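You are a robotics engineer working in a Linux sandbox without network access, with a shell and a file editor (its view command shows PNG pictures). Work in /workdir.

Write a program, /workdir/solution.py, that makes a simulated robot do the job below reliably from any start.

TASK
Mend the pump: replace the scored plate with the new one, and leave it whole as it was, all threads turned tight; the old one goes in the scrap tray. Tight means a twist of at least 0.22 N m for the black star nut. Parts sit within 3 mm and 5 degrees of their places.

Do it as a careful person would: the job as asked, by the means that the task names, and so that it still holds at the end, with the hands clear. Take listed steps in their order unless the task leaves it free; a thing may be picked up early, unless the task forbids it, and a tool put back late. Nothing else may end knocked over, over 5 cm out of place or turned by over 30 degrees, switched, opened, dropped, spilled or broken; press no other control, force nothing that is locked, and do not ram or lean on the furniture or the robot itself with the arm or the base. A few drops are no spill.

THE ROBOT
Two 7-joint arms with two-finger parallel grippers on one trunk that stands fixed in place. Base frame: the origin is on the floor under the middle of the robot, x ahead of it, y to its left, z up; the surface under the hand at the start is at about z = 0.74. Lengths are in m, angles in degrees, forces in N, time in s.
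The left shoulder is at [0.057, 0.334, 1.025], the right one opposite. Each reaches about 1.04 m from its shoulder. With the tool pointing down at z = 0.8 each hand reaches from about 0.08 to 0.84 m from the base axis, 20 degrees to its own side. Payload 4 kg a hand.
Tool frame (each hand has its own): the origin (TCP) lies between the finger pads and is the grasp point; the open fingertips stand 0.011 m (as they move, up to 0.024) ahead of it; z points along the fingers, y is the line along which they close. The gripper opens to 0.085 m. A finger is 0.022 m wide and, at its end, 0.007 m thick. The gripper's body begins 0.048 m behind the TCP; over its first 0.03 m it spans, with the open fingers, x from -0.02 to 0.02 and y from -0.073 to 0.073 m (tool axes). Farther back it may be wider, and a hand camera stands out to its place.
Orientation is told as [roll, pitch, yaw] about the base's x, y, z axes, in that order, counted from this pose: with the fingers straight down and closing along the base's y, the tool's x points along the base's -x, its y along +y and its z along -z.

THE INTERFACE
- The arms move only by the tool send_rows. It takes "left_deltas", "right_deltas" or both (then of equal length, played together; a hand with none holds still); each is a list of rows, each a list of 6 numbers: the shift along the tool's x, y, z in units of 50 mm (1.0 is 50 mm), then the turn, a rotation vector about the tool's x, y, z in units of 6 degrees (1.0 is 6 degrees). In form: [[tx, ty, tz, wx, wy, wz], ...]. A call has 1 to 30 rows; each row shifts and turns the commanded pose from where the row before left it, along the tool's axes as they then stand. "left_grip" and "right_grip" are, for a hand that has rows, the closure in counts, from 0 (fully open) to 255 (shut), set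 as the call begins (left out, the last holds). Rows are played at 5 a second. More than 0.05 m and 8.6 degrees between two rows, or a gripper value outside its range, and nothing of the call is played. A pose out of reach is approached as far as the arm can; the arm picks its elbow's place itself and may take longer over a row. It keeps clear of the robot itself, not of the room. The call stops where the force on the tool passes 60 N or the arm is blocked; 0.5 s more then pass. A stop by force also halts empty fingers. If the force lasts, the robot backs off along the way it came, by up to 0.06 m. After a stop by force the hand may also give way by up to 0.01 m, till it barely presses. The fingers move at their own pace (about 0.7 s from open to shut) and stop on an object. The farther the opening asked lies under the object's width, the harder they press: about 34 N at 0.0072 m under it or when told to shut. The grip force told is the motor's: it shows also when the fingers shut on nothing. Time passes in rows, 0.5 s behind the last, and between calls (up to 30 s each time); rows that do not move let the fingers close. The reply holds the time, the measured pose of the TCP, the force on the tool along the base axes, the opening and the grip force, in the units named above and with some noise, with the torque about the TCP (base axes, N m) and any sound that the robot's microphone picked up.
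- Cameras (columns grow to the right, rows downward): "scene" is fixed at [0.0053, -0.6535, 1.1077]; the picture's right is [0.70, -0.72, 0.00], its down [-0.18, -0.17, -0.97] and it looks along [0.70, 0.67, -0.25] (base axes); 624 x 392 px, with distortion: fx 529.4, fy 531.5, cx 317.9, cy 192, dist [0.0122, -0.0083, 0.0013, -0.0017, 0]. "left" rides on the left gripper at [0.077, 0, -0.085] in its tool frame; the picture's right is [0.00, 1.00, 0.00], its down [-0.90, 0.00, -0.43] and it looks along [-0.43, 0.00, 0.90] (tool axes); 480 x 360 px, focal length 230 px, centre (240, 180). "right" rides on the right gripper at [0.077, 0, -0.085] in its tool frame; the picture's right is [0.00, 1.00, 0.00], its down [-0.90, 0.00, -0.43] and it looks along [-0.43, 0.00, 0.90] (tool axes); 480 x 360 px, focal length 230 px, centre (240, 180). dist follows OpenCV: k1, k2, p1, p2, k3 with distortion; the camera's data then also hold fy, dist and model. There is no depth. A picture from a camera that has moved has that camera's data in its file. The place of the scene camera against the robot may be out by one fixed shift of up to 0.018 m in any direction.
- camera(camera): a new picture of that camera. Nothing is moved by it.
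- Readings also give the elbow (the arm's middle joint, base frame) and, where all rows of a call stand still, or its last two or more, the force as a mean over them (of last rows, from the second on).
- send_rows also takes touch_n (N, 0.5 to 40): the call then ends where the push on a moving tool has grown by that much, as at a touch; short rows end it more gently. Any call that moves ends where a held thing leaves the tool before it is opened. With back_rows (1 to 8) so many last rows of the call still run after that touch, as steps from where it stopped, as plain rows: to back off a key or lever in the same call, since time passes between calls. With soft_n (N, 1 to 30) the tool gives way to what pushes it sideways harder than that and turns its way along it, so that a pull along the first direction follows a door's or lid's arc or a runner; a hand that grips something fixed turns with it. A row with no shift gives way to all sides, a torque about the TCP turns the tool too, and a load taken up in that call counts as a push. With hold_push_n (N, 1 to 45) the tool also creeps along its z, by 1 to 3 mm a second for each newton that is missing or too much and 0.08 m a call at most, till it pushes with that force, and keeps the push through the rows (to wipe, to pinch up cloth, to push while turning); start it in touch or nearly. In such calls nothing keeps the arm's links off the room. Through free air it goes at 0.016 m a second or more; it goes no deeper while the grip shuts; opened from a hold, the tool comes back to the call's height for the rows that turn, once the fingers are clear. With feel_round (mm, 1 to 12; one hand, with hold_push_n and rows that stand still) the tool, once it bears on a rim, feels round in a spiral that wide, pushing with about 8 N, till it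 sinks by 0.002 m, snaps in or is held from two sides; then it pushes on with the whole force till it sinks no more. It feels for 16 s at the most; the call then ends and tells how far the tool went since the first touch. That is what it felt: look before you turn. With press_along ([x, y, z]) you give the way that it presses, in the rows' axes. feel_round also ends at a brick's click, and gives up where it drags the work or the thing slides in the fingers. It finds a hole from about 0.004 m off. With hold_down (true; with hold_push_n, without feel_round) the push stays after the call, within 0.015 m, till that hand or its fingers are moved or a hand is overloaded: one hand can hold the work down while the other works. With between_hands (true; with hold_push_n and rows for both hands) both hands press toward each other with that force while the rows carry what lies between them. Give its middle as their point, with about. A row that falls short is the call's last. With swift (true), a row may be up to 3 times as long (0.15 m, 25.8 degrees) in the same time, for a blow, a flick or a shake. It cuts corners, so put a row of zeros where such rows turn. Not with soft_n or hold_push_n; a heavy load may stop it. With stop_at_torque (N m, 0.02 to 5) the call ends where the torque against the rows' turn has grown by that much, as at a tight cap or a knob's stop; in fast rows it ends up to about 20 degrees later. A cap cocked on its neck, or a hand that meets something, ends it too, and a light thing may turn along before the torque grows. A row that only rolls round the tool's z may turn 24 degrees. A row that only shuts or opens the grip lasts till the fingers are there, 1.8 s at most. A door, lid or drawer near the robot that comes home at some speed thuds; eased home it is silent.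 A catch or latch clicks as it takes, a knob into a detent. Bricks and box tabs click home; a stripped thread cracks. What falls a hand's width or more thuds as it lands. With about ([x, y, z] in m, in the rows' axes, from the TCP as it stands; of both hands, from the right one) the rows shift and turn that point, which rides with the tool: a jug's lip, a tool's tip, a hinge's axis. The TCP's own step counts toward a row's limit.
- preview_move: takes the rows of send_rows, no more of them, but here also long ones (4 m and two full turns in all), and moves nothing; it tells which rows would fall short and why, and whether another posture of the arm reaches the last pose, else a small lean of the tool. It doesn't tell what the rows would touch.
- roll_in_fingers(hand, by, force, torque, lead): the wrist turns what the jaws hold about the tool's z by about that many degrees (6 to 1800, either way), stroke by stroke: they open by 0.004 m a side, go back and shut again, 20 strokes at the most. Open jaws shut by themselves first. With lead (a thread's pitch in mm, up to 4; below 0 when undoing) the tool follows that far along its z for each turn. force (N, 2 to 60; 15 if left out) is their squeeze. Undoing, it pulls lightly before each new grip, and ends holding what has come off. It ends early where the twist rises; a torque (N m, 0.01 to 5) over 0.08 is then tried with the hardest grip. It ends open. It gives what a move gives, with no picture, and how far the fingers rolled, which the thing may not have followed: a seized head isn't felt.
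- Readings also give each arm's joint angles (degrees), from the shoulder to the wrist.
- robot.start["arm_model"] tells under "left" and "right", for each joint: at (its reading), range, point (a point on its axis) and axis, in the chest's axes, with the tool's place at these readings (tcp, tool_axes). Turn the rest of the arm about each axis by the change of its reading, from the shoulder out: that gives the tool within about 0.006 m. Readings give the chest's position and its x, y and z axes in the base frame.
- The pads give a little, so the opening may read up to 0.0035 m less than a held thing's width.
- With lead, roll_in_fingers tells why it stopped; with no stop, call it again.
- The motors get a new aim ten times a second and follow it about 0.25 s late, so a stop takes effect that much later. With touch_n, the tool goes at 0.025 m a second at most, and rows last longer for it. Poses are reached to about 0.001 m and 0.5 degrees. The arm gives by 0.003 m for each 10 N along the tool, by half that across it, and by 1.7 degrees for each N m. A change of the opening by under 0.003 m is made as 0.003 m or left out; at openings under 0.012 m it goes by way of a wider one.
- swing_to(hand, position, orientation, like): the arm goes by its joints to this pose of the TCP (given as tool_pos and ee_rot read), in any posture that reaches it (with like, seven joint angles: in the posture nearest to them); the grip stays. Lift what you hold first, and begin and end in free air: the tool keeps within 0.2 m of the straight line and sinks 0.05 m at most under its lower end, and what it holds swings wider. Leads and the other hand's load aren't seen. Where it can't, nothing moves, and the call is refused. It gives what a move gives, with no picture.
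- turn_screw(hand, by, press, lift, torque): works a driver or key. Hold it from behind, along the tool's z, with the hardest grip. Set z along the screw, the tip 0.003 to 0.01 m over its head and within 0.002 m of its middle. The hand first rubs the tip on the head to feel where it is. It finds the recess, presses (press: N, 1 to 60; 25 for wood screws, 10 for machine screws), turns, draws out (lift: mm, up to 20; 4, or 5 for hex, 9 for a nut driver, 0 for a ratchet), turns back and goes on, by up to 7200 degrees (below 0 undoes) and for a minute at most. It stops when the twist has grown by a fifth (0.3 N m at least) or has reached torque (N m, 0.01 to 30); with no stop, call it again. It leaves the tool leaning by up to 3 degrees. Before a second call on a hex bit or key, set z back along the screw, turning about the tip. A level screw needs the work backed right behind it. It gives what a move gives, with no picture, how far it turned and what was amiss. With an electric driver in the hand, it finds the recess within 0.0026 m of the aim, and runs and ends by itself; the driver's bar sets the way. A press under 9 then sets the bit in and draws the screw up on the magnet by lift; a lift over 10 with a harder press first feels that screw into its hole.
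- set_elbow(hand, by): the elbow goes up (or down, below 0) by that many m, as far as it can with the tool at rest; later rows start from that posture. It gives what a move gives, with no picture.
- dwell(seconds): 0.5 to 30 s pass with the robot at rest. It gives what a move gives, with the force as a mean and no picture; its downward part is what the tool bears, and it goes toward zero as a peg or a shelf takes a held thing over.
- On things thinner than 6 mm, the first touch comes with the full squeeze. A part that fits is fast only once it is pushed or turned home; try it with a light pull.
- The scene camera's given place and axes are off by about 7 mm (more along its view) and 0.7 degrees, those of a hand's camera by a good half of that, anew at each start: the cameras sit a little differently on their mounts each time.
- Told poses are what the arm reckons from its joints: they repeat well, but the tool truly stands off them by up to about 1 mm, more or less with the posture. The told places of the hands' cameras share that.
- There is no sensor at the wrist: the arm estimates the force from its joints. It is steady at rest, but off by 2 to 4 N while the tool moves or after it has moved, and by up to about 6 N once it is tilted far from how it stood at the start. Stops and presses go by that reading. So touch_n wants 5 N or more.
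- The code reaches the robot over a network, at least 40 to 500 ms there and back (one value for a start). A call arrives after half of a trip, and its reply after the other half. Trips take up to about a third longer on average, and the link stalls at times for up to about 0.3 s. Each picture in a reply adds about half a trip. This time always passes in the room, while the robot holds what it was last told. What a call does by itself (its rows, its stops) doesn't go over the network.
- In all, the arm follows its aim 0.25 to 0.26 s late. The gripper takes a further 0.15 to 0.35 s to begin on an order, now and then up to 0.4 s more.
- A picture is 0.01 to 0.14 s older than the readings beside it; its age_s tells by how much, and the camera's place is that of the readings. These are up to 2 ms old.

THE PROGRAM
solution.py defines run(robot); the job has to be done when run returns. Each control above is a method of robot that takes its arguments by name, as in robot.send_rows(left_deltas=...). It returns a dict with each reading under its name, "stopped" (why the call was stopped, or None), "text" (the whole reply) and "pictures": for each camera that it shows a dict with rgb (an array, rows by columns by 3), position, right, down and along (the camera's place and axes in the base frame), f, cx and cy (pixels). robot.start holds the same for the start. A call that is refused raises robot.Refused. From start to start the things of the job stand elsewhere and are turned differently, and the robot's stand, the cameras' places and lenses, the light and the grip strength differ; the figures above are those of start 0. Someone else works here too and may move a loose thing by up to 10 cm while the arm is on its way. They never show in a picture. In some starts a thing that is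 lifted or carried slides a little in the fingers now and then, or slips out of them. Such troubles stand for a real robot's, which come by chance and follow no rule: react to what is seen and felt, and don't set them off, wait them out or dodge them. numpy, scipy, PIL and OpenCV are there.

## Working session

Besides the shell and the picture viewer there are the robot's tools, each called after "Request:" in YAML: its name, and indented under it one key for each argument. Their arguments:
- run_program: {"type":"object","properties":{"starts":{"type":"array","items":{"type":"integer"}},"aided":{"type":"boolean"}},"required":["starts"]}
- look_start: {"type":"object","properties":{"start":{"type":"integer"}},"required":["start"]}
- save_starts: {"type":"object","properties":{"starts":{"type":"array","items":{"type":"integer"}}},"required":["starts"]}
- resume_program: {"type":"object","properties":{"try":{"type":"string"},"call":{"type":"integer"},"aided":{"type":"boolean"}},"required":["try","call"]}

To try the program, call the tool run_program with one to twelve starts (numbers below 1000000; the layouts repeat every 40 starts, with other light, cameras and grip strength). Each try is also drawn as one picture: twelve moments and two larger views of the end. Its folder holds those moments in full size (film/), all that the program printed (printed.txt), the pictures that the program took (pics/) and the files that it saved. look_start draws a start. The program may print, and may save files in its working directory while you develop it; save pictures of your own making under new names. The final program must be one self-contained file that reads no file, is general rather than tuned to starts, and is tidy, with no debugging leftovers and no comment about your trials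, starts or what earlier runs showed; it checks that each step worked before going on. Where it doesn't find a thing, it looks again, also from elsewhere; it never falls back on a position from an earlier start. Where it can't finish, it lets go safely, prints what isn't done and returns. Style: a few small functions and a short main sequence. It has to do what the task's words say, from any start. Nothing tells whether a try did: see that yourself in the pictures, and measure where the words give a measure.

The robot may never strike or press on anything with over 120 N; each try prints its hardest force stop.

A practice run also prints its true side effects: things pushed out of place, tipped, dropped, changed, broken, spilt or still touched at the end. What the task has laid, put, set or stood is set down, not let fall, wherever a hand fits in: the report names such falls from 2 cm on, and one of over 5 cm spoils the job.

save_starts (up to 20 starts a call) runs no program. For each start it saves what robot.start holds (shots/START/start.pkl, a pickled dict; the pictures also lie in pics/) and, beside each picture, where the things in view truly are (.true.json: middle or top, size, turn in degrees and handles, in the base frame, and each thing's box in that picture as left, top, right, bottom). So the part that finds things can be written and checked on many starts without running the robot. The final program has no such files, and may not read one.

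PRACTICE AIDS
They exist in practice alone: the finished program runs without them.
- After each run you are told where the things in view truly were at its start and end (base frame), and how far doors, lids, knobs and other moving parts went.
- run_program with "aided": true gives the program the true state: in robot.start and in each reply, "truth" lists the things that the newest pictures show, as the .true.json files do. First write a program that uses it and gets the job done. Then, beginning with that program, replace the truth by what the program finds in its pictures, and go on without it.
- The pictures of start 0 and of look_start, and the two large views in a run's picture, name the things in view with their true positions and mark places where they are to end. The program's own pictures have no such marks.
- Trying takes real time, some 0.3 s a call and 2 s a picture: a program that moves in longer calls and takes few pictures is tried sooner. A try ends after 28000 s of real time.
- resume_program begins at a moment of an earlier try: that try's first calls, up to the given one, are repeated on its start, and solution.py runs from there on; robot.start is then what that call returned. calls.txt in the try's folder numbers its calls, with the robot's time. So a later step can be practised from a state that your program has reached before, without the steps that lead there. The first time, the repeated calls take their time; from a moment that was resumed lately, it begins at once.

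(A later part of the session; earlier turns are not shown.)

```bash
cd /workdir; cat src/a_geom.py src/b_vision.py src/c_hand.py src/d_arm.py
```

```text
"""Mend the pump: strip it, scrap the scored plate, fit the new one and rebuild it.

Poses are 4x4 matrices in the base frame. A part's frame lies in the middle of its
top face, with x along its length and y the line along which it is gripped.
Lengths are in m, angles in degrees.
"""
from dataclasses import dataclass
from itertools import combinations, product

import cv2
import numpy as np
from numpy.linalg import inv, norm
from scipy.spatial.transform import Rotation

TABLE = 0.74


# ---------------------------------------------------------------- geometry

def pose(xyz=(0, 0, 0), yaw=0, pitch=0, roll=0):
    frame = np.eye(4)
    frame[:3, :3] = Rotation.from_euler("xyz", [roll, pitch, yaw], degrees=True).as_matrix()
    frame[:3, 3] = xyz
    return frame


def twist(shift, rotvec):
    frame = pose(shift)
    frame[:3, :3] = Rotation.from_rotvec(rotvec).as_matrix()
    return frame


def apply(frame, points):
    return np.asarray(points) @ frame[:3, :3].T + frame[:3, 3]


def raised(frame, height):
    return pose((0, 0, height)) @ frame


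def level(frame):
    return pose(frame[:3, 3], heading(frame))


def heading(frame):
    return np.degrees(np.arctan2(frame[1, 0], frame[0, 0]))


def tilt(frame):
    return np.degrees(np.arccos(min(1, abs(frame[2, 2]))))


def apart(a, b):
    return norm(a[:2, 3] - b[:2, 3])


def wrap(angle, period=360):
    return (angle + period / 2) % period - period / 2


DOWN = pose(pitch=180)


# ---------------------------------------------------------------- shapes of the things

ROUND = np.exp(1j * np.linspace(0, 2 * np.pi, 360, endpoint=False) + 1e-3j)


def star(radius, wave=0, lobes=0, at=0):
    return at + ROUND * (radius + wave * (ROUND ** lobes).real)


def oblong(length, width, corner):
    return (np.sign(ROUND.real) * (length / 2 - corner)
            + 1j * np.sign(ROUND.imag) * (width / 2 - corner) + corner * ROUND)


def edge(corners, spacing=0.002):
    """Evenly spaced points of a closed outline, each with its direction: rows of six."""
    ring = np.append(corners, corners[0])
    way = np.append(0, np.cumsum(abs(np.diff(ring))))
    count = max(12, int(way[-1] / spacing))
    marks = (np.arange(count) + 0.5) * way[-1] / count
    at = np.interp(marks, way, ring)
    along = np.interp(marks + 1e-4, way, ring) - at
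    along /= abs(along)
    return np.c_[at.real, at.imag, 0 * marks, along.real, along.imag, 0 * marks]


@dataclass(eq=False)
class Shape:
    width: float   # between the jaws
    height: float
    period: float  # the turn after which it looks the same
    outline: np.ndarray
    holes: list
    boss: float = 0  # how much of the height is a narrower stem underneath

    def __post_init__(self):
        self.rim = edge(self.outline)
        self.foot = self.rim - [0, 0, self.height - self.boss, 0, 0, 0]
        self.top = np.vstack([self.rim] + [edge(hole) for hole in self.holes])
        self.radius = abs(self.outline).max()
        self.core = (self.rim + self.foot)[::4, :3] * [0.35, 0.35, 0.5]

    def edges(self, eye):
        """The edges seen from a point of the part's frame: the top's, and the near foot."""
        facing = np.cross(eye - self.foot[:, :3], self.foot[:, 3:])[:, 2] > 0.15 * norm(eye)
        return np.vstack([self.top if eye[2] > 0.2 * norm(eye) else self.rim[facing], self.foot[facing]])


SLAB = oblong(0.1236, 0.0536, 0.02)
STUD_HOLES = [star(0.0036, at=x) for x in (-0.05, 0.05)]
SHAFT_HOLES = [star(0.0074, at=x) for x in (-0.017, 0.017)]
CHAMBER = np.array([p for p in np.roll(star(0.0216, at=0.017), 180) if p.real > 0])
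PLATE = Shape(0.054, 0.010, 180, SLAB, STUD_HOLES + SHAFT_HOLES)
HOUSING = Shape(0.054, 0.018, 180, SLAB, STUD_HOLES + [np.append(CHAMBER, -CHAMBER)])
COVER = Shape(0.054, 0.012, 180, SLAB, STUD_HOLES)
ROTOR = Shape(0.0313, 0.017, 90, star(0.0159, -0.0036, 4), [oblong(0.0099, 0.0099, 1e-4) * 1j ** 0.5])
NUT = Shape(0.0324, 0.016, 60, star(0.01618, 0.00174, 6), [star(0.0032)], boss=0.0055)
TRAY = Shape(0.11, 0.03, 180, oblong(0.1686, 0.1086, 0.01), [])


# ---------------------------------------------------------------- vision

# How freely a fit may shift a pose along, and turn it about, its own axes.
NUDGE = (0.001, 0.001, 1e-6, 1e-4, 1e-4, 1e-4)
FLAT = (0.003, 0.003, 1e-4, 0.01, 0.01, 10)
LEVEL = (0.003, 0.003, 0.002, 0.01, 0.01, 10)
FREE = (0.003, 0.003, 0.006, 10, 10, 10)
HELD = (0.003, 0.003, 0.001, 0.2, 3, 5)
GLARE = 0.3  # pixels by which bright faces may seem to grow


def greenness(colours):
    return 2 - (colours[..., 0] + colours[..., 2] + 4) / (abs(colours[..., 1]) + 2)


class View:
    """A hand camera's picture, with the hand's pose and opening when it was taken."""

    def __init__(self, picture, tool, mount, gap):
        self.rgb = np.asarray(picture["rgb"], np.float32)
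        self.focal, self.centre = picture["f"], np.array([picture["cx"], picture["cy"]])
        self.tool, self.eye, self.gap = tool, tool @ mount, gap
        smooth = cv2.blur(self.rgb, (1, 2))
        self.grain = max(2.0, np.median(norm(np.diff(smooth, axis=1), axis=2)))
        self.table_green = np.percentile(greenness(cv2.blur(self.rgb, (5, 5))), 75)

    def project(self, points):
        seen = apply(inv(self.eye), points)
        return seen[..., :2] / np.maximum(seen[..., 2:], 1e-3) * self.focal + self.centre

    def sample(self, pixels):
        pixels = pixels.astype(np.float32)
        return cv2.remap(self.rgb, pixels, None, cv2.INTER_CUBIC, borderMode=cv2.BORDER_REPLICATE)

    def colours(self, points):
        return self.sample(self.project(points)[None])[0]

    def is_table(self, colours):
        return greenness(colours) > self.table_green - 0.16

    def facing(self, height):
        """The level plane at a height, with its origin where the camera looks."""
        return pose((*apply(self.eye, (0, -0.03, 0.3))[:2], height))

    def shows(self, points):
        """Which points lie in the picture and not behind the hand."""
        shown = (abs(self.project(points) - self.centre) < self.centre - 4).all(axis=-1)
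        lens, local = apply(inv(self.tool), self.eye[:3, 3]), apply(inv(self.tool), points)
        for side in (0.0095, -0.0105):
            share = (lens[0] - side) / np.maximum(lens[0] - local[..., 0], 1e-6)
            _, y, z = np.moveaxis(lens + (local - lens) * share[..., None], -1, 0)
            hand = (z < -0.042) | (z < fingertip(self.gap) + 0.001) & (abs(y) > self.gap / 2 - 0.001)
            shown &= (share > 0.999) | ~hand
        return shown

    def nearest_edge(self, pixels, normals, reach):
        """How far along each normal the likeliest edge lies, how clear it is, and its step in brightness."""
        steps = np.arange(-reach - 1, reach + 1.1, 0.5)
        line = pixels[:, None] + steps[:, None] * normals[:, None]
        across = normals[:, None, ::-1] * [0.8, -0.8]
        left, middle, right = (self.sample(line + side * across) for side in (-1, 0, 1))
        profile = (left + middle + right) / 3
        rise = profile[:, 2:] - profile[:, :-2]
        slope = norm(rise, axis=2)
        askew = abs((rise * (right - left)[:, 1:-1]).sum(axis=2)) / (1.6 * slope ** 2 + 1e-6)
        slope_ok = askew[:, 1:-1] < 0.5
        before, here, after, steps = slope[:, :-2], slope[:, 1:-1], slope[:, 2:], steps[2:-2]
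        merit = slope_ok * (here >= np.maximum(before, after)) * np.sqrt(here) * np.exp(-0.5 * (steps / reach) ** 2)
        best = np.arange(len(pixels)), merit.argmax(axis=1)
        bend = np.minimum(before + after - 2 * here, -1e-6)
        offset = (steps + np.clip(0.25 * (before - after) / bend, -0.25, 0.25))[best]
        clear = np.clip(here[best] / (2 * self.grain) - 0.5, 0, 1)
        return offset, clear * (merit[best] > 0), np.tanh(rise[:, 1:-1].mean(axis=2)[best] / 60)


def edge_errors(view, edges, frame, reach):
    """Pixel errors of a model's edges, their weights, and their slopes by its pose and by glare."""
    points = edges[:, :3]
    pixels = view.project(apply(frame, points))
    flow = np.stack([view.project(apply(frame, points + step)) - pixels for step in 1e-5 * np.eye(3)], 2) / 1e-5
    along = np.einsum("nij,nj->ni", flow, edges[:, 3:])
    normals = along[:, ::-1] * [1, -1] / (norm(along, axis=1, keepdims=True) + 1e-9)
    by_shift = np.einsum("ni,nij->nj", normals, flow)
    errors, clear, by_glare = view.nearest_edge(pixels, normals, reach)
    return errors, clear, np.c_[by_shift, np.cross(points, by_shift), by_glare]


def fit_edges(sights, frame, slack, reaches=(4, 3, 2, 1.5, 1.5)):
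    """Move a model till its edges lie on those of the pictures.

    sights pairs each view with the model's edges; slack tells how freely the pose may
    shift and turn. Gives the pose and the share of the edges that were found.
    """
    stiffness = np.diag(1 / np.square([*slack[:3], *np.radians(slack[3:]), GLARE]))
    total = np.zeros(7)
    for reach in reaches:
        errors, clear, slopes = map(np.concatenate, zip(*(edge_errors(*s, frame, reach) for s in sights)))
        step = np.zeros(7)
        for _ in range(5):
            weights = clear / (1 + ((errors - slopes @ step) / (reach / 4)) ** 2)
            weighted = slopes.T * weights
            step = np.linalg.solve(weighted @ slopes + stiffness, weighted @ errors - stiffness @ total)
        frame = frame @ twist(step[:3], step[3:6])
        total[:6] += step[:6]
    return frame, np.mean(clear * (abs(errors - slopes @ step) < 0.7))


def fit_shape(views, shape, frame, slack):
    """Fit a shape to views; the share found is that of the worst, and low if little shows."""
    sights, shown = [], []
    for view in views:
        edges = shape.edges((inv(frame) @ view.eye)[:3, 3])
        keep = view.shows(apply(frame, edges[:, :3]))
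        if keep.mean() < 0.3:
            return frame, 0
        sights.append((view, edges[keep]))
        shown.append(min(1, keep.mean() / 0.6))
    frame, _ = fit_edges(sights, frame, slack)
    return frame, min(fit_edges([sight], frame, NUDGE, (2, 1.5))[1] * part for sight, part in zip(sights, shown))


def scan(view, shape, plane, extent, count=1):
    """The poses in a plane, within extent of its origin, where a shape's top matches best, with scores."""
    cell = max(0.001, extent / 200, shape.radius / 45)
    pad, half = int(shape.radius / cell) + 2, int(extent / cell)
    ticks = np.arange(-half - pad, half + pad + 1) * cell
    grid = apply(plane, np.dstack([*np.meshgrid(ticks, ticks), np.zeros((len(ticks),) * 2)]))
    flat = cv2.GaussianBlur(view.sample(view.project(grid)), (0, 0), 0.7)
    slant = ((np.gradient(flat, axis=1) + 1j * np.gradient(flat, axis=0)) ** 2).sum(axis=2)
    slant *= view.shows(grid) / (abs(slant) + view.grain ** 2)
    slant = cv2.GaussianBlur(np.dstack([slant.real, slant.imag]).astype(np.float32), (0, 0), 0.8)
    turns = np.linspace(0, shape.period, int(np.radians(shape.period) * pad / 2.5), endpoint=False)
    points, normals = shape.top[:, :2] @ [1, 1j] / cell, shape.top[:, 3:5] @ [1j, -1]
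    scores = []
    for spin in np.exp(1j * np.radians(turns)):
        at, doubled = np.round(points * spin) + pad * (1 + 1j), (normals * spin) ** 2
        stencil = np.zeros((2 * pad + 1, 2 * pad + 1, 2), np.float32)
        stencil[at.imag.astype(int), at.real.astype(int)] = np.c_[doubled.real, doubled.imag]
        scores.append(cv2.matchTemplate(slant, stencil, cv2.TM_CCORR))
    best, turn = np.max(scores, axis=0), turns[np.argmax(scores, axis=0)]
    found = []
    for _ in range(count):
        _, score, _, (column, row) = cv2.minMaxLoc(best)
        found.append((plane @ pose(((column - half) * cell, (row - half) * cell, 0), turn[row, column]), score))
        cv2.circle(best, (column, row), int(0.7 * pad), -1e9, -1)
    return found


def leaning_planes(middle, slope, eye, extent, rise):
    """Planes of one slope that fill a box round a point, and whose face an eye can see."""
    sine, cosine = np.sin(np.radians(slope)), np.cos(np.radians(slope))
    span = extent * sine + rise * cosine
    for turn, shift in product(np.linspace(0, 360, 1 + int(18 * sine), endpoint=False), np.arange(-span, span, 0.011)):
        plane = pose(middle, turn, slope) @ pose((0, 0, shift))
        seen_from = (inv(plane) @ eye)[:3, 3]
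        if seen_from[2] > 0.25 * norm(seen_from):
            yield plane


def on_table(view, shape, frame):
    """Whether most of a ring round a part has the table's green."""
    ring = apply(frame, shape.foot[:, :3] + (0.004 + shape.height) * np.cross(shape.rim[:, 3:], [0, 0, 1]))
    return np.mean(view.is_table(view.colours(ring)) & view.shows(ring)) > 0.5


def warmth(view, shape, frame):
    """The logarithm of red over blue on a part's top, just inside its rim."""
    inner = apply(frame, shape.rim[:, :3] + 0.003 * np.cross([0, 0, 1], shape.rim[:, 3:]))
    shown = view.shows(inner)
    red, _, blue = np.median(view.colours(inner[shown] if shown.any() else inner), axis=0)
    return np.log((abs(red) + 3) / (abs(blue) + 3))


def shows_boss(view, frame):
    """Whether the face of a nut that a view shows has the bright steel boss on it."""
    boss, rim = (np.median(view.colours(apply(frame, edge(star(radius))[:, :3] + [0, 0, height])))
                 for radius, height in ((0.006, NUT.boss), (0.013, 0)))
    return boss > 1.5 * rim + 10


def slab_kind(views, frame):
    """Which of the parts with the same outline has the holes that are seen."""
    return max((PLATE, HOUSING, COVER),
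               key=lambda shape: len(shape.top) * (fit_shape(views, shape, frame, LEVEL)[1] - 0.5))


# ---------------------------------------------------------------- the hand's own shape

MOUNT = pose((0.077, 0, -0.085), pitch=-25.39) @ pose(yaw=90)


def fingertip(gap):
    """How far the fingertips stand ahead of the tool's origin at an opening."""
    swing = 0.635 - (0.0853 - gap) / 0.1144
    return 0.0101 + 0.0572 * (np.sqrt(1 - swing ** 2) - 0.773)


def pad_edges(gap):
    """The edges of both finger pads that the hand's camera sees against the table."""
    near, far, thick, long = 0.0093, -0.0102, 0.0075, 0.0371
    lines = [((near, 0.002, 0), (near, 0.005, 0), 4), ((0.0055, 0, 0), (-0.0065, 0, 0), 6),
             ((far, 0, -0.005), (far, 0, 0.003 - long), 16), ((near, thick, -0.002), (near, thick, -0.008), 5),
             ((far, 0.0008, -long), (far, 0.0025, -long), 2)]
    edges = np.vstack([np.c_[np.linspace(a, b, n), np.tile(np.subtract(b, a), (n, 1))] for a, b, n in lines])
    edges += [0, gap / 2 - 0.0001, fingertip(gap), 0, 0, 0]
    return np.vstack([edges, edges * [1, -1, 1, 1, -1, 1]])


def hand_points(gap):
    """Points on the outside of the hand, in the tool's frame: fingers, body and camera."""
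    half, tip = gap / 2, fingertip(gap)
    profile = [(0.011, half, tip), (0.011, half + 0.0075, tip), (0.011, half + 0.008, tip - 0.012),
               (0.013, half + 0.018, tip - 0.028), (0.014, half + 0.031, tip - 0.056),
               (0.02, 0.058 + half / 3, -0.085), (0.04, 0.043, -0.095), (0.05, 0.05, -0.17)]
    side = np.vstack([np.linspace(a, b, 4) for a, b in zip(profile, profile[1:])])
    body = np.vstack([side * [x, y, 1] for x in (-1, -0.4, 0.4, 1) for y in (-1, 1)])
    palm = product((-0.02, 0, 0.02), np.linspace(-0.04, 0.04, 7), [-0.048])
    camera = product((0.05, 0.075, 0.1), (-0.025, 0, 0.025), (-0.07, -0.12))
    return np.vstack([body, list(palm), list(camera)])


def fit_mount(shots):
    """The camera's true pose on the hand, from pictures of the fingers at known openings."""
    sights = [(View(picture, pose(), MOUNT, gap), pad_edges(gap)) for picture, gap in shots]
    ticks = np.linspace(-0.012, 0.012, 9)
    fits = [fit_edges(sights, pose((0, y, z)), (0.01, 0.01, 0.01, 2, 2, 2), (6, 4, 3, 2, 1.5, 1.5))
            for y, z in product(ticks, ticks)]
    fingers, share = max(fits, key=lambda fit: fit[1])
    return inv(fingers) @ MOUNT, share


# ---------------------------------------------------------------- the arms

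class Failed(Exception):
    """The job cannot be finished."""


class Lost(Exception):
    """A part is not where it was thought to be."""


class Arm:
    OPEN = 0.0853
    REACH = 0.731  # from the shoulder to the wrist
    WRIST = 0.31   # from the wrist to the tool's origin

    def __init__(self, robot, side):
        self.robot, self.side, self.reply = robot, side, robot.start
        self.sign = 1 if side == "left" else -1
        self.shoulder = np.array([0.057, 0.334 * self.sign, 1.025])
        self.rest = pose((0.36, 0.39 * self.sign, 0.87), 25 * self.sign) @ DOWN
        self.mount = MOUNT
        self.part = self.hold = None  # what the jaws hold, and its pose in the tool's frame

    def reading(self, name):
        return np.array(self.reply[f"{self.side}_{name}"], float)

    @property
    def tool(self):
        return pose(self.reading("tool_pos"), *self.reading("ee_rot")[::-1]) @ DOWN

    @property
    def gap(self):
        return float(self.reading("finger_gap"))

    def stretch(self, tool):
        return norm(apply(tool, (0, 0, -self.WRIST)) - self.shoulder)

    def leaning(self, tool):
        """The pose with the wrist tipped toward the shoulder as far as the reach demands."""
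        axis = tool[:3, :3].T @ np.cross(tool[:3, 3] - self.shoulder, [0, 0, 1])
        for angle in np.radians(np.arange(0, 35, 0.5)):
            leant = tool @ twist((0, 0, 0), axis / norm(axis) * angle)
            if self.stretch(leant) <= self.REACH:
                break
        return leant

    def numbers(self, tool, near):
        """A pose as x, y, z, its lean about x and y, and its yaw counted from near."""
        turn = Rotation.from_matrix((tool @ DOWN)[:3, :3])
        yaw = 2 * np.degrees(np.arctan2(*turn.as_quat()[2:]))
        lean = (turn * Rotation.from_euler("z", -yaw, degrees=True)).as_rotvec(degrees=True)
        return np.array([*tool[:3, 3], *lean[:2], near + wrap(yaw - near)])

    def line(self, goal, step):
        """Poses from here to a goal, turning the way that the last joint allows."""
        start = self.numbers(self.tool, self.sign * (150 - self.reading("joint angles")[6]))
        end = self.numbers(goal, self.sign * 120)
        count = int(max(norm((end - start)[:3]) / step, norm((end - start)[3:]) / 7)) + 2
        return [twist(n[:3], np.radians([*n[3:5], 0])) @ pose(yaw=n[5]) @ DOWN for n in np.linspace(start, end, count)]

    def send(self, rows, **options):
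        """Play rows; gives why they were stopped, if they were."""
        self.reply = self.robot.send_rows(**{f"{self.side}_deltas": rows}, **options)
        if self.part and self.gap < self.part.shape.width - 0.006:
            self.part.pose = self.tool @ self.hold
            self.part = None
            raise Lost("it slipped out of the fingers")
        return self.reply["stopped"]

    def follow(self, path, still=0, **options):
        rows = []
        for before, after in zip(path, path[1:]):
            step = inv(before) @ after
            row = np.r_[step[:3, 3] / 0.05, Rotation.from_matrix(step[:3, :3]).as_rotvec(degrees=True) / 6]
            pieces = int(max(norm(row[:3]) / 0.95, norm(row[3:]) / 1.4)) + 1
            rows += [(row / pieces).tolist()] * pieces
        rows += [[0.0] * 6] * still
        for first in range(0, len(rows), 30):
            stopped = self.send(rows[first:first + 30], **options)
            if stopped:
                return stopped

    def move(self, goal, step=0.02, **options):
        return self.follow(self.line(goal, step), **options)

    def rise(self, height, step=0.01):
        self.move(self.leaning(raised(self.tool, height)), step)

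    def feel_to(self, goal, force=8, **options):
        """Go slowly toward a goal until something is touched; gives the height left."""
        self.move(self.leaning(goal), 0.005, touch_n=force, **options)
        return (self.tool - goal)[2, 3]

    def back_off(self, way):
        self.move(self.leaning(self.tool @ pose((0, 0, -way))), 0.01)

    def elbow_out(self):
        """Whether the elbow has swung out sideways, where it would meet the room."""
        line = apply(self.tool, (0, 0, -self.WRIST)) - self.shoulder
        side = np.cross(line, [0, 0, 1])
        elbow = self.reading("elbow") - self.shoulder
        return abs(elbow @ side) > 0.7 * elbow @ np.cross(side, line) / norm(line)

    def tuck_elbow(self):
        """Raise an elbow that is out, but not so far that it passes over the shoulder."""
        lift = min(0.3, 1.42 - self.reading("elbow")[2])
        if self.elbow_out() and lift > 0.01:
            self.reply = self.robot.set_elbow(hand=self.side, by=lift)

    def unwind(self):
        """Swing back into the usual posture, high over the bench, when a joint is at its end."""
        self.rise(max(0, 0.98 - self.tool[2, 3]))
        self.reply = self.robot.swing_to(hand=self.side, position=[0.52, 0.22 * self.sign, 1.0],
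                                         orientation=[0, 0, 60 * self.sign], like=[0, 30, 0, 80, 0, 70, 90])

    def open_to(self, gap):
        counts = int(np.clip(255 * (1 - gap / self.OPEN), 0, 255))
        self.send([[0.0] * 6], **{f"{self.side}_grip": counts})

    def shut_on(self, part, hold):
        """Shut the jaws; tells whether they hold the part, and opens them a little if not."""
        self.open_to(0)
        if abs(self.gap - part.shape.width - 0.001) < 0.0045:
            self.part, self.hold = part, hold
        else:
            self.open_to(max(self.gap, part.shape.width) + 0.008)
        return self.part is part

    def let_go(self, gap):
        if self.part:
            self.part.pose, self.part = self.tool @ self.hold, None
        self.open_to(gap)

    def picture(self):
        self.send([[0.0] * 6] * 2)
        return self.robot.camera(camera=self.side)["pictures"][self.side]

    def view(self):
        picture = self.picture()
        return View(picture, self.tool, self.mount, self.gap)

    def calibrate(self):
        shots = []
        for gap in (0.032, 0.054, self.OPEN):
            self.open_to(gap)
            shots.append((self.picture(), self.gap))
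        self.mount, share = fit_mount(shots)
        return share > 0.7
```

```bash
cd /workdir; cat src/e_bench.py; cat dev.py dev_inj.py
```

```text
# ---------------------------------------------------------------- the bench and what lies on it

PLATE_TOP, HOUSING_TOP, COVER_TOP, NUT_TOP = TABLE + np.array([0.085, 0.103, 0.115, 0.131])
ROTOR_TOP, STUD_TOP, TRAY_FLOOR = TABLE + np.array([0.102, 0.123, 0.004])
# Things as upright boxes: the middle's x and y, half the length and width, and the height.
PUMP_BOXES = [(0.025, 0, 0.102, 0.058, 0.013), (0, 0, 0.066, 0.038, 0.052), (0, 0, 0.062, 0.027, 0.075),
              (0.095, 0, 0.032, 0.02, 0.055), (0, 0, 0.01, 0.05, 0.07),
              (0.05, 0, 0.005, 0.005, 0.123), (-0.05, 0, 0.005, 0.005, 0.123),
              (0.017, 0, 0.006, 0.006, 0.102), (-0.017, 0, 0.006, 0.006, 0.102)]
TRAY_BOXES = [(0, 0, 0.085, 0.055, 0.004), (0, 0.054, 0.085, 0.002, 0.03), (0, -0.054, 0.085, 0.002, 0.03),
              (0.084, 0, 0.002, 0.055, 0.03), (-0.084, 0, 0.002, 0.055, 0.03)]
# Tool places for a look over the bench, for the left arm: position, yaw and pitch.
STATIONS = [((0.63, 0.06, 1.0), 0, -15), ((0.63, 0.28, 1.0), 0, -15), ((0.47, 0.08, 0.97), 0, 15),
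            ((0.47, 0.36, 0.97), 0, 15), ((0.7, 0.2, 0.97), 90, 0), ((0.62, 0.42, 0.97), 60, 0)]
HOVER = 0.04
LOOSE = PLATE_TOP - 0.02  # a part whose top is lower is not on the pump


@dataclass(eq=False)
class Part:
    name: str
    shape: Shape
    warmth: tuple = (-0.55, 0.35)
    least: float = 0.5       # the share of its edges that has to be seen
    pose: np.ndarray = None
    inverted: bool = False   # a nut with its boss up
    home: np.ndarray = None  # its pose in the whole pump
    arm: Arm = None          # the arm that fits it there

    def fit(self, views, guess, slack):
        """Its pose near a guess, and how sure that is by edges and colour: 1 is enough."""
        frame, share = fit_shape(views, self.shape, guess, slack)
        alike = self.warmth[0] < warmth(views[-1], self.shape, frame) < self.warmth[1]
        return frame, alike * share / self.least

    def boxes(self):
        if self.shape is TRAY:
            return [(level(self.pose), *box) for box in TRAY_BOXES]
        return [(level(self.pose), 0, 0, *self.shape.rim[:, :2].max(axis=0), self.pose[2, 3] - TABLE)]

    def on_pegs(self):
        """Whether it is on the studs or shaft where it belongs."""
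        return (self.home is not None and apart(self.pose, self.home) < 0.004 and tilt(self.pose) < 8
                and self.pose[2, 3] > self.home[2, 3] - 0.004 and not self.inverted)

    def seated(self):
        turn = wrap(heading(self.pose) - heading(self.home), self.shape.period)
        return (self.on_pegs() and abs((self.pose - self.home)[2, 3]) < 0.003 and tilt(self.pose) < 5
                and (self.shape is NUT or abs(turn) < 5))

    def on_table(self):
        return self.pose[2, 3] < TABLE + self.shape.height + 0.003 and tilt(self.pose) < 4


def turns_of(arm, shape, frame):
    """The like-looking turns of a part's frame, the handiest for an arm first."""
    frames = [frame @ pose(yaw=turn) for turn in np.arange(0, 360, shape.period)]
    return sorted(frames, key=lambda turned: abs(wrap(heading(turned) - 70 * arm.sign)))


def grip_on(shape):
    """The tool's pose in a part's frame, with the fingertips just above the part's foot."""
    return pose((0, 0, 0.003 - shape.height + fingertip(shape.width))) @ DOWN


def tool_for(arm, shape, frame):
    return turns_of(arm, shape, frame)[0] @ grip_on(shape)


class Bench:
    """What is known of the things on the table, and the moves of the hands among them."""

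    def __init__(self, robot):
        self.arms = [Arm(robot, "left"), Arm(robot, "right")]
        self.pump = None
        self.tray = Part("scrap tray", TRAY, (0.7, 4), 0.4)
        self.new_plate = Part("new plate", PLATE)
        self.old_plate = Part("scored plate", PLATE, (0.35, 1.25))
        self.housing = Part("rotor housing", HOUSING)
        self.cover = Part("clear cover", COVER)
        self.rotors = [Part("rotor", ROTOR, (-3, -0.45)) for _ in range(2)]
        self.nuts = [Part("star nut", NUT) for _ in range(2)]

    def others(self, part):
        parts = [self.tray, self.new_plate, self.old_plate, self.housing, self.cover, *self.rotors, *self.nuts]
        return [other for other in parts if other is not part and other.pose is not None]

    def other_arm(self, arm):
        return self.arms[arm is self.arms[0]]

    def nearest_arm(self, frame):
        return self.arms[int(frame[1, 3] < 0)]

    def reaches(self, arm, frame):
        return (arm.stretch(pose(frame[:3, 3] + [0, 0, 0.03]) @ DOWN) < arm.REACH
                and apart(frame, self.other_arm(arm).rest) > 0.27)

    def boxes(self, part):
        pump = [] if self.pump is None else [(self.pump, *box) for box in PUMP_BOXES]
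        return pump + [box for other in self.others(part) for box in other.boxes()]

    def distances(self, points, part):
        """How far points are beside, and how far above, the table and each thing but the part."""
        beside, above = [np.full(len(points), -1.0)], [points[:, 2] - TABLE]
        for frame, x, y, length, width, height in self.boxes(part):
            outside = abs(apply(inv(frame), points)[:, :2] - [x, y]) - [length, width]
            beside.append(norm(np.maximum(outside, 0), axis=1) + np.minimum(outside.max(axis=1), 0))
            above.append(points[:, 2] - TABLE - height)
        return np.array(beside), np.array(above)

    def room(self, points, part):
        """How far each point is from the nearest thing but the part; below 0 inside one."""
        return np.maximum(*self.distances(points, part)).min(axis=0)

    def elbow_room(self, part, frame):
        """How far a part would be beside the nearest thing, seen from above."""
        return self.distances(apply(frame, part.shape.rim[::3, :3]), part)[0][1:].min()

    def clear_height(self, points, tool, part):
        """The least height of a tool at which the points that it carries clear everything."""
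        beside, above = self.distances(apply(tool, points), part)
        return tool[2, 3] + np.max(0.012 - above[beside < 0.018])

    def route(self, arm, goal):
        """Poses from a hand to a goal, over what is in its way."""
        points = hand_points(arm.gap)
        if arm.part:
            points = np.vstack([points, apply(arm.hold, arm.part.shape.foot[::3, :3])])
        path = arm.line(goal, 0.025)
        places = np.array([tool[:3, 3] for tool in path])
        needed = np.array([self.clear_height(points, tool, arm.part) for tool in path])
        needed[[0, -1]] = np.maximum(needed, places[:, 2])[[0, -1]]
        heights = np.max(needed - 1.2 * norm(places[:, None, :2] - places[:, :2], axis=2), axis=1)
        heights = np.maximum(heights, min(places[[0, -1], 2]))
        path = [raised(tool, height - tool[2, 3]) for tool, height in zip(path, heights)] + [goal]
        return [arm.tool] + [arm.leaning(tool) for tool in path]

    def travel(self, arm, goal):
        """Take a hand to a goal, once the other hand is out of its way."""
        other = self.other_arm(arm)
        if apart(other.tool, other.rest) > 0.03 and goal is not arm.rest:
            self.travel(other, other.rest)
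        arm.tuck_elbow()
        if arm.elbow_out():  # it may only come in once the hand has moved
            arm.follow(self.route(arm, goal)[:8])
        for attempt in range(4):
            arm.tuck_elbow()
            if arm.follow(self.route(arm, goal)):
                arm.rise(0.03)
            elif norm((arm.tool - goal)[:3, 3]) < 0.008:
                return
            elif attempt == 1:
                arm.unwind()
        raise Failed(f"the {arm.side} hand could not get where it had to")

    def views_over(self, arm, tool):
        """Two views for a close look: from a little aside, then from the pose or as near as is safe."""
        arm.open_to(arm.OPEN)
        aside = (arm.shoulder - tool[:3, 3]) * [1, 1, 0]
        views = []
        for stop in (pose(0.05 * aside / norm(aside) + [0, 0, 0.04]) @ tool, tool):
            lack = self.clear_height(hand_points(arm.OPEN), arm.leaning(stop), None) - stop[2, 3]
            self.travel(arm, raised(stop, max(0, lack)))
            views.append(arm.view())
        return views

    def tour(self, near):
        """Views of the bench, beginning with those closest to a place."""
        first = self.nearest_arm(near)
        for arm in (first, self.other_arm(first)):
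            stops = [pose((x, y * arm.sign, z), yaw * arm.sign, pitch) @ DOWN for (x, y, z), yaw, pitch in STATIONS]
            for tool in sorted(stops, key=lambda stop: apart(stop, near)):
                self.travel(arm, tool)
                arm.open_to(arm.OPEN)
                yield arm.view()

    def free_spot(self, part, arms, refused):
        """A roomy place on the table in front of the pump that the given arms reach."""
        front = pose((*self.pump[:2, 3], TABLE + part.shape.height))
        handy = front @ pose((-0.2, 0.14 * np.mean([arm.sign for arm in arms]), 0))
        spots = [front @ pose((x, y, 0), 90) for x in np.arange(-0.29, -0.06, 0.02) for y in np.arange(-0.4, 0.41, 0.02)]
        spots = [spot for spot in spots if all(self.reaches(arm, raised(spot, 0.1)) for arm in arms)
                 and all(apart(spot, other) > 0.08 for other in refused)]
        return max(spots, key=lambda spot: min(self.elbow_room(part, spot), 0.06) - 0.08 * apart(spot, handy))


# ---------------------------------------------------------------- finding the parts

def unclaimed(bench, part, frame):
    """Whether a part could be at a pose: not where another thing is, and the tray only on the table."""
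    if part is bench.tray and (tilt(frame) > 4 or abs(frame[2, 3] - TABLE - TRAY.height) > 0.008):
        return False
    return np.median(bench.room(apply(frame, part.shape.core), part)) > 0


def recognise(bench, part, views, guesses):
    """Fit a part to close views from some guesses, and note its pose if it is there."""
    fits = []
    for guess in guesses:
        if tilt(guess) < 8:
            fits.append(part.fit(views, level(guess), LEVEL))
        for seen in (views[-1:], views, views):
            guess, sure = part.fit(seen, guess, FREE)
        fits.append((guess, 0.88 * sure))
    for frame, sure in sorted(fits, key=lambda fit: -fit[1]):
        loose_slab = part.shape.outline is SLAB and frame[2, 3] < LOOSE
        if sure > 1 and unclaimed(bench, part, frame) and not (loose_slab and slab_kind(views, frame) is not part.shape):
            part.pose, part.inverted = frame, part.shape is NUT and shows_boss(views[-1], frame)
            return True
    return False


def look(bench, arm, part, guess, tool=None):
    """Measure a part from close above its grip; tells whether it is near the guess."""
    tool = tool_for(arm, part.shape, level(guess)) if tool is None else tool
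    views = bench.views_over(arm, raised(tool, 0.12 if part.shape is TRAY else HOVER))
    return recognise(bench, part, views, [guess, scan(views[-1], part.shape, guess, 0.02)[0][0]])


def inspect(bench, part, place):
    """Look from several sides for a part that lies, leans or stands near a place."""
    arm = bench.nearest_arm(place)
    top = bench.clear_height(apply(pose(), edge(star(0.04))[:, :3]), place, part) + 0.025
    middle, rise = (*place[:2, 3], (TABLE + top) / 2), (top - TABLE) / 2
    for yaw in (60, 0, 120):
        views = bench.views_over(arm, pose((*place[:2, 3], top + 0.06), yaw * arm.sign) @ DOWN @ pose((0.04, 0, 0)))
        for slopes in ((0, 15), (30, 45, 65, 90)):
            found = [scan(views[-1], part.shape, plane, max(0.045, rise))[0] for slope in slopes
                     for plane in leaning_planes(middle, slope, views[-1].eye, 0.045, rise)]
            found = [frame for frame, _ in sorted(found, key=lambda hit: -hit[1]) if unclaimed(bench, part, frame)]
            if recognise(bench, part, views, found[:25]):
                return True
    return False


def sightings(view, part, top):
    """Where a view shows something like a part, level with its top at a height; the likeliest first."""
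    fits = [part.fit([view], guess, FLAT) for guess, _ in scan(view, part.shape, view.facing(top), 0.3, 8)]
    return [frame for frame, sure in sorted(fits, key=lambda fit: -fit[1]) if sure > 1.15]


def flat_on_table(bench, view, part):
    return [frame for frame in sightings(view, part, TABLE + part.shape.height)
            if on_table(view, part.shape, frame) and unclaimed(bench, part, frame) and frame[0, 3] < 0.9]


def strangers(bench, view, part):
    """Places where a view shows something on the table that no known thing explains."""
    known = np.zeros(view.rgb.shape[:2], np.uint8)
    for frame, x, y, length, width, height in bench.boxes(part):
        corners = apply(frame, [(x + a * length, y + b * width, 0) for a, b in product((-1, 1), (-1, 1))])
        corners = np.vstack([corners * [1, 1, 0] + [0, 0, z] for z in (TABLE, TABLE + height)])
        cv2.fillConvexPoly(known, cv2.convexHull(view.project(corners).astype(np.int32)), 1)
    rays = np.dstack([*(np.indices(known.shape)[::-1] - view.centre[:, None, None]) / view.focal, np.ones(known.shape)])
    rays = rays @ view.eye[:3, :3].T
    ground = view.eye[:3, 3] + rays * (TABLE + 0.012 - view.eye[2, 3]) / np.minimum(rays[..., 2:], -0.1)
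    odd = ~view.is_table(cv2.blur(view.rgb, (3, 3))) & (cv2.dilate(known, np.ones((7, 7))) == 0) | ~view.shows(ground)
    count, labels = cv2.connectedComponents(cv2.morphologyEx(odd.astype(np.uint8), cv2.MORPH_OPEN, np.ones((3, 3))))
    patches = [ground[labels == label] for label in range(1, count)]
    return [pose(patch.mean(axis=0)) for patch in patches
            if 50 < len(patch) and view.shows(patch).all() and patch[:, 0].max() < 0.88]


def follow_knocked(bench, view, part):
    """Keep track of the other parts on the table, which a falling one may have pushed."""
    for other in bench.others(part):
        in_view = view.shows(apply(other.pose, 1.5 * other.shape.rim[:, :3])).all()
        if other.on_table() and in_view and other.fit([view], other.pose, FLAT)[1] < 1:
            near = [frame for frame in flat_on_table(bench, view, other) if apart(frame, other.pose) < 0.12
                    and (other.shape.outline is not SLAB or slab_kind([view], frame) is other.shape)]
            other.pose = near[0] if near else other.pose


def hiding_places(bench, part):
    """Places on the pump, in the tray and on other parts, where a fallen part is hard to make out."""
    places = [] if bench.pump is None else [bench.pump @ pose((x, 0, 0)) for x in (0, -0.05, 0.05, 0.11)]
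    return places + [other.pose @ pose((x, 0, 0)) for other in bench.others(part) if other.pose[2, 3] < LOOSE
                     for x in ((-0.04, 0.04) if other is bench.tray else (0,))]


def nearest(places, near, count):
    """Some distinct places, the nearest first."""
    chosen = []
    for place in sorted(places, key=lambda place: apart(place, near)):
        if all(apart(place, other) > 0.03 for other in chosen):
            chosen.append(place)
    return chosen[:count]


def search(bench, part, near):
    """Find a part: flat on the table, or else in any pose wherever it could have fallen."""
    seen = []
    for view in bench.tour(near):
        follow_knocked(bench, view, part)
        if any(look(bench, bench.nearest_arm(frame), part, frame) for frame in flat_on_table(bench, view, part)[:2]):
            return
        seen += strangers(bench, view, part)
    hidden = nearest(hiding_places(bench, part), near, 12)
    likely = [place for place in hidden if apart(place, near) < 0.02]
    if not any(inspect(bench, part, place) for place in likely + nearest(seen, near, 6) + hidden[len(likely):]):
        raise Failed(f"the {part.name} was not found")


def find(bench, part, arm):
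    """Make sure where a part is."""
    if not look(bench, arm, part, part.pose):
        search(bench, part, part.pose)


def measure_pump(bench, guesses):
    """Find the pump's pose by a close look at both nuts; gives the arm that looked."""
    def between(a, b):
        return pose((a + b)[:3, 3] / 2, np.degrees(np.arctan2(*(a - b)[1::-1, 3])))
    middle = between(*sorted(guesses, key=lambda guess: guess[1, 3]))
    arm = bench.arms[0] if bench.reaches(bench.arms[0], middle) else bench.nearest_arm(middle)
    views = bench.views_over(arm, raised(turns_of(arm, PLATE, middle)[0], 0.045) @ DOWN)
    fits = [bench.nuts[0].fit(views, scan(views[-1], NUT, guess, 0.012)[0][0], LEVEL) for guess in guesses]
    frames = sorted((frame for frame, sure in fits if sure > 1), key=lambda frame: frame[1, 3])
    if len(frames) == 2 and abs(apart(*frames) - 0.1) < 0.002:
        bench.pump = between(*frames)
        for nut, frame in zip(bench.nuts, frames):
            nut.pose = nut.home = frame
            nut.arm = arm if bench.reaches(arm, raised(frame, 0.01)) else bench.nearest_arm(frame)
        return arm


def find_pump(bench):
    for view in bench.tour(pose((0.65, 0.05, 0))):
        for pair in combinations(sightings(view, bench.nuts[0], NUT_TOP), 2):
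            arm = abs(apart(*pair) - 0.1) < 0.006 and measure_pump(bench, pair)
            if arm:
                return arm
    raise Failed("the pump was not found")


def survey(bench):
    """Learn how the cameras sit, and where everything is."""
    for arm in bench.arms:
        for spot in (arm.rest, pose((0, -0.15 * arm.sign, 0)) @ arm.rest):
            bench.travel(arm, spot)
            if arm.calibrate():
                break
        else:
            raise Failed(f"the {arm.side} camera does not show the fingers")
    arm = find_pump(bench)
    for part, top in ((bench.old_plate, PLATE_TOP), (bench.housing, HOUSING_TOP), (bench.cover, COVER_TOP)):
        part.pose = part.home = raised(bench.pump, top - NUT_TOP)
        part.arm = arm
    bench.new_plate.home, bench.new_plate.arm = bench.old_plate.home, arm
    search(bench, bench.new_plate, pose((0, 0.2, 0)) @ bench.pump)
    search(bench, bench.tray, pose((0, -0.3, 0)) @ bench.pump)


def find_rotors(bench):
    """Look at the bared rotors, and put first the one that has room for the jaws."""
    arm = bench.housing.arm
    for height in (0.045, 0.07):
        views = bench.views_over(arm, raised(tool_for(arm, COVER, bench.cover.home), height))
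        for rotor, along in zip(bench.rotors, (0.017, -0.017)):
            guess, _ = scan(views[-1], ROTOR, bench.pump @ pose((along, 0, ROTOR_TOP - NUT_TOP)), 0.004)[0]
            frame, sure = rotor.fit(views, guess, LEVEL)
            if sure > 1:
                rotor.pose, rotor.home, rotor.arm = frame, frame, arm
        if all(rotor.arm for rotor in bench.rotors):
            bench.rotors.sort(key=lambda rotor: abs(wrap(heading(rotor.pose) - heading(bench.pump), 90)))
            return
    raise Failed("a rotor was not found on its shaft")


# ======================= DEV WRAPPER (not in the final program) =======================
import pickle, functools, traceback, builtins
np.set_printoptions(suppress=True, precision=1, linewidth=250)
DEV = dict(n=0, truth=None, clock=0, depth=0, tag='', calls=0, stops='', ev=[])
LOG = open('log.txt', 'w')
def log(*a): builtins.print(f"[{DEV['clock']:.0f} c{DEV['calls']}]" + ' ' * DEV['depth'], *a, file=LOG, flush=True)
def print(*a): log('PRINT', *a); builtins.print(*a)
def fmt(T): return 'None' if T is None else f"{T[:3,3]*1e3} y{heading(T):.1f} t{tilt(T):.1f}"
KEY = {'scrap tray': 'scrap tray', 'new plate': 'new plate', 'scored plate': 'scored plate', 'rotor housing': 'steel', 'clear cover': 'clear', 'rotor': 'blue rotor', 'star nut': 'nut'}
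def vs_truth(part, T):
    c = [t for t in DEV['truth'] or [] if KEY[part.name] in t['name'] and 'centre' in t]
    if not c or T is None: return ''
    t = min(c, key=lambda t: norm(np.array(t['centre']) - T[:3, 3]))
    return f"err{(T[:3,3]-np.array(t['centre'])-[0,0,part.shape.height/2])*1e3}" + (f" TRUETILT {t['tilt']}" if t['tilt'] else '')
class Spy:
    def __init__(s, r): s._r = r; s.start = r.start; s.Refused = r.Refused
    def __getattr__(s, name):
        f = getattr(s._r, name)
        def g(**kw):
            rep = f(**kw); DEV['calls'] += 1
            DEV['clock'] = rep.get('clock', DEV['clock'])
            if rep.get('truth'): DEV['truth'] = rep['truth']
            extra = {k: v for k, v in rep.items() if not k.startswith(('left', 'right', 'chest', 'text', 'truth', 'pictures', 'clock', 'stops so', 'hardest')) and v}
            if rep.get('stops so far', DEV['stops']) != DEV['stops']: DEV['stops'] = rep['stops so far']; log('  ** FORCE STOP', DEV['stops'])
            quiet = list(extra) == ['stopped'] and 'changed by as much' in extra['stopped']
            if (extra and name != 'camera' and not quiet) or name == 'set_elbow': log('  *', name, {k: v for k, v in kw.items() if 'deltas' not in k}, extra)
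            return rep
        return g
def trace(owner, name, before=None, after=None):
    f = getattr(owner, name) if owner else globals()[name]
    @functools.wraps(f)
    def g(*a, **k):
        if before: log(name, before(*a, **k)); DEV['depth'] += 1
        try:
            r = f(*a, **k)
        except (Lost, Failed) as e:
            if not getattr(e, 'told', 0): log('!!', name, repr(e)); e.told = 1
            raise
        finally:
            if before: DEV['depth'] -= 1
        if after:
            m = after(r, *a, **k)
            if m is not None: log('>', name, m)
        return r
    if owner: setattr(owner, name, g)
    else: globals()[name] = g
_view = Arm.view
def view(arm):
    v = _view(arm); DEV['n'] += 1; v.n = DEV['n']
    pickle.dump(dict(rgb=v.rgb.astype(np.uint8), f=v.focal, tool=v.tool, mount=arm.mount, gap=v.gap, truth=DEV['truth'], side=arm.side, hold=arm.hold if arm.part else None, part=arm.part and arm.part.name, tag=DEV['tag']), open(f"v{v.n:03d}.pkl", 'wb'))
    return v
Arm.view = view
_fs = fit_shape
def fit_shape(views, shape, frame, slack):
    r = _fs(views, shape, frame, slack); DEV['fit'] = r; return r
def _m(r, part, views, guess, slack):
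    DEV.setdefault('sures', []).append(round(float(r[1]), 2))
trace(Part, 'fit', after=_m)
trace(Arm, 'calibrate', after=lambda r, a: f"{a.side} {r} {(a.mount-MOUNT)[:3,3]*1e3} {Rotation.from_matrix((a.mount@inv(MOUNT))[:3,:3]).as_rotvec(degrees=True)}")
trace(None, 'fit_mount', after=lambda r, s: f"share {r[1]:.2f}")
trace(None, 'search', lambda b, p, n: p.name, lambda r, b, p, n: f"{fmt(p.pose)} inv{int(p.inverted)} {vs_truth(p, p.pose)}")
trace(None, 'inspect', lambda b, p, pl: f"{p.name} {fmt(pl)}", lambda r, b, p, pl: r)
trace(None, 'look', after=lambda r, b, a, p, g, t=None: f"{a.side} {p.name} {r} v{DEV['n']} {fmt(p.pose if r else g)} inv{int(p.inverted)} sure {DEV['ev']} {vs_truth(p, p.pose if r else g)}")
_rec = recognise
def recognise(*a):
    DEV['sures'] = []; r = _rec(*a); DEV['ev'] = np.round(DEV['sures'][:8], 2).tolist(); return r
def _tv(r, b, a, g):
    e = a.reading('elbow'); q = a.reading('joint angles')
    if abs(e[1]) > 0.53 or abs(q[[0, 2, 4]]).max() > 165: return f"ELBOW {a.side} {e*1e3} q{q.round()} at {fmt(a.tool)}"
trace(Bench, 'travel', after=_tv)
trace(Arm, 'unwind', lambda a: f"{a.side} {a.reading('joint angles')}", lambda r, a: f"{a.reading('joint angles')}")
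trace(None, 'measure_pump', after=lambda r, b, g: f"{r and r.side} {fmt(b.pump)} {DEV['sures'][-2:]}")
trace(None, 'find_rotors', after=lambda r, b: f"{[fmt(r.pose) for r in b.rotors]} {DEV['sures'][-2:]}")
trace(None, 'handle', lambda b, p, a, d, done: f"{p.name} {a.side} {d and d.__name__}")
trace(None, 'fetch')
trace(None, 'drag', lambda b, a, p: f"{a.side} {fmt(p.pose)}", lambda r, b, a, p: fmt(p.pose))
trace(None, 'turn_over', lambda b, a: a.side, lambda r, b, a: r.side)
trace(None, 'pick', lambda b, a, p, t, g: f"{a.side} grip {(inv(p.pose)@t)[:3,3]*1e3} y{heading(t@DOWN):.0f} open {g*1e3:.0f}", lambda r, b, a, p, t, g: f"gap {a.gap*1e3:.1f}")
trace(None, 'look_in_hand', after=lambda r, a: f"v{DEV['n']} {DEV['sures'][-2:]} gap {a.gap*1e3:.1f} {fmt(DOWN @ a.hold)}")
trace(None, 'lower', after=lambda r, a, g, *f: f"above {r*1e3:.1f} off {(a.tool@a.hold-g)[:2,3]*1e3} yaw {wrap(heading(a.tool@a.hold)-heading(g)):.1f} F {a.reading('wrist_force')}")
trace(None, 'park', after=lambda r, b, a, t: fmt(a.tool))
trace(None, 'strangers', after=lambda r, b, v, p: f"v{v.n} {[(f[:2,3]*1e3).round().tolist() for f in r]}")
_run = run
def run(robot):
    try: _run(Spy(robot))
    except Exception: log(traceback.format_exc()); builtins.print(traceback.format_exc()[-400:])
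    log('END')


# ======================= injected slips (dev only) =======================
import random
INJ = dict(left=None, n=0, rng=None)
P_DROP = {'star nut': 0.6, 'rotor': 0.35}
_pick = pick
def pick(bench, arm, part, tool, gap):
    if INJ['rng'] is None: INJ['rng'] = random.Random(int(arm.mount[0, 3] * 1e8) + SEED)
    rng = INJ['rng']
    tries = part.__dict__.setdefault('drops', 0)
    INJ['left'] = rng.randint(5, 30) if tries < 2 and rng.random() < P_DROP.get(part.name, 0.25) * (0.5 if tries else 1) else None
    return _pick(bench, arm, part, tool, gap)
_send = Arm.send
def send(arm, rows, **o):
    if arm.part and INJ['left'] is not None and not o and any(any(r) for r in rows):
        k = INJ['left']
        if k < len(rows):
            INJ['left'] = None; arm.part.drops += 1
            if k: _send(arm, rows[:k])
            log('INJECT drop', arm.part.name, fmt(arm.tool @ arm.hold))
            w = arm.part.shape.width + 0.012
            arm.reply = arm.robot.send_rows(**{f'{arm.side}_deltas': rows[k:k + 4], f'{arm.side}_grip': int(255 * (1 - w / arm.OPEN))})
            arm.reply = arm.robot.dwell(seconds=0.5)
            if arm.part.on_pegs() and arm.tool[2, 3] - arm.part.pose[2, 3] < 0.03:
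                arm.part.pose = arm.tool @ arm.hold; arm.part = None
                raise Lost('injected, over its pegs')
            return _send(arm, [[0.0] * 6], **{f'{arm.side}_grip': 255})
        INJ['left'] -= len(rows)
    return _send(arm, rows, **o)
Arm.send = send
SEED = 2
```

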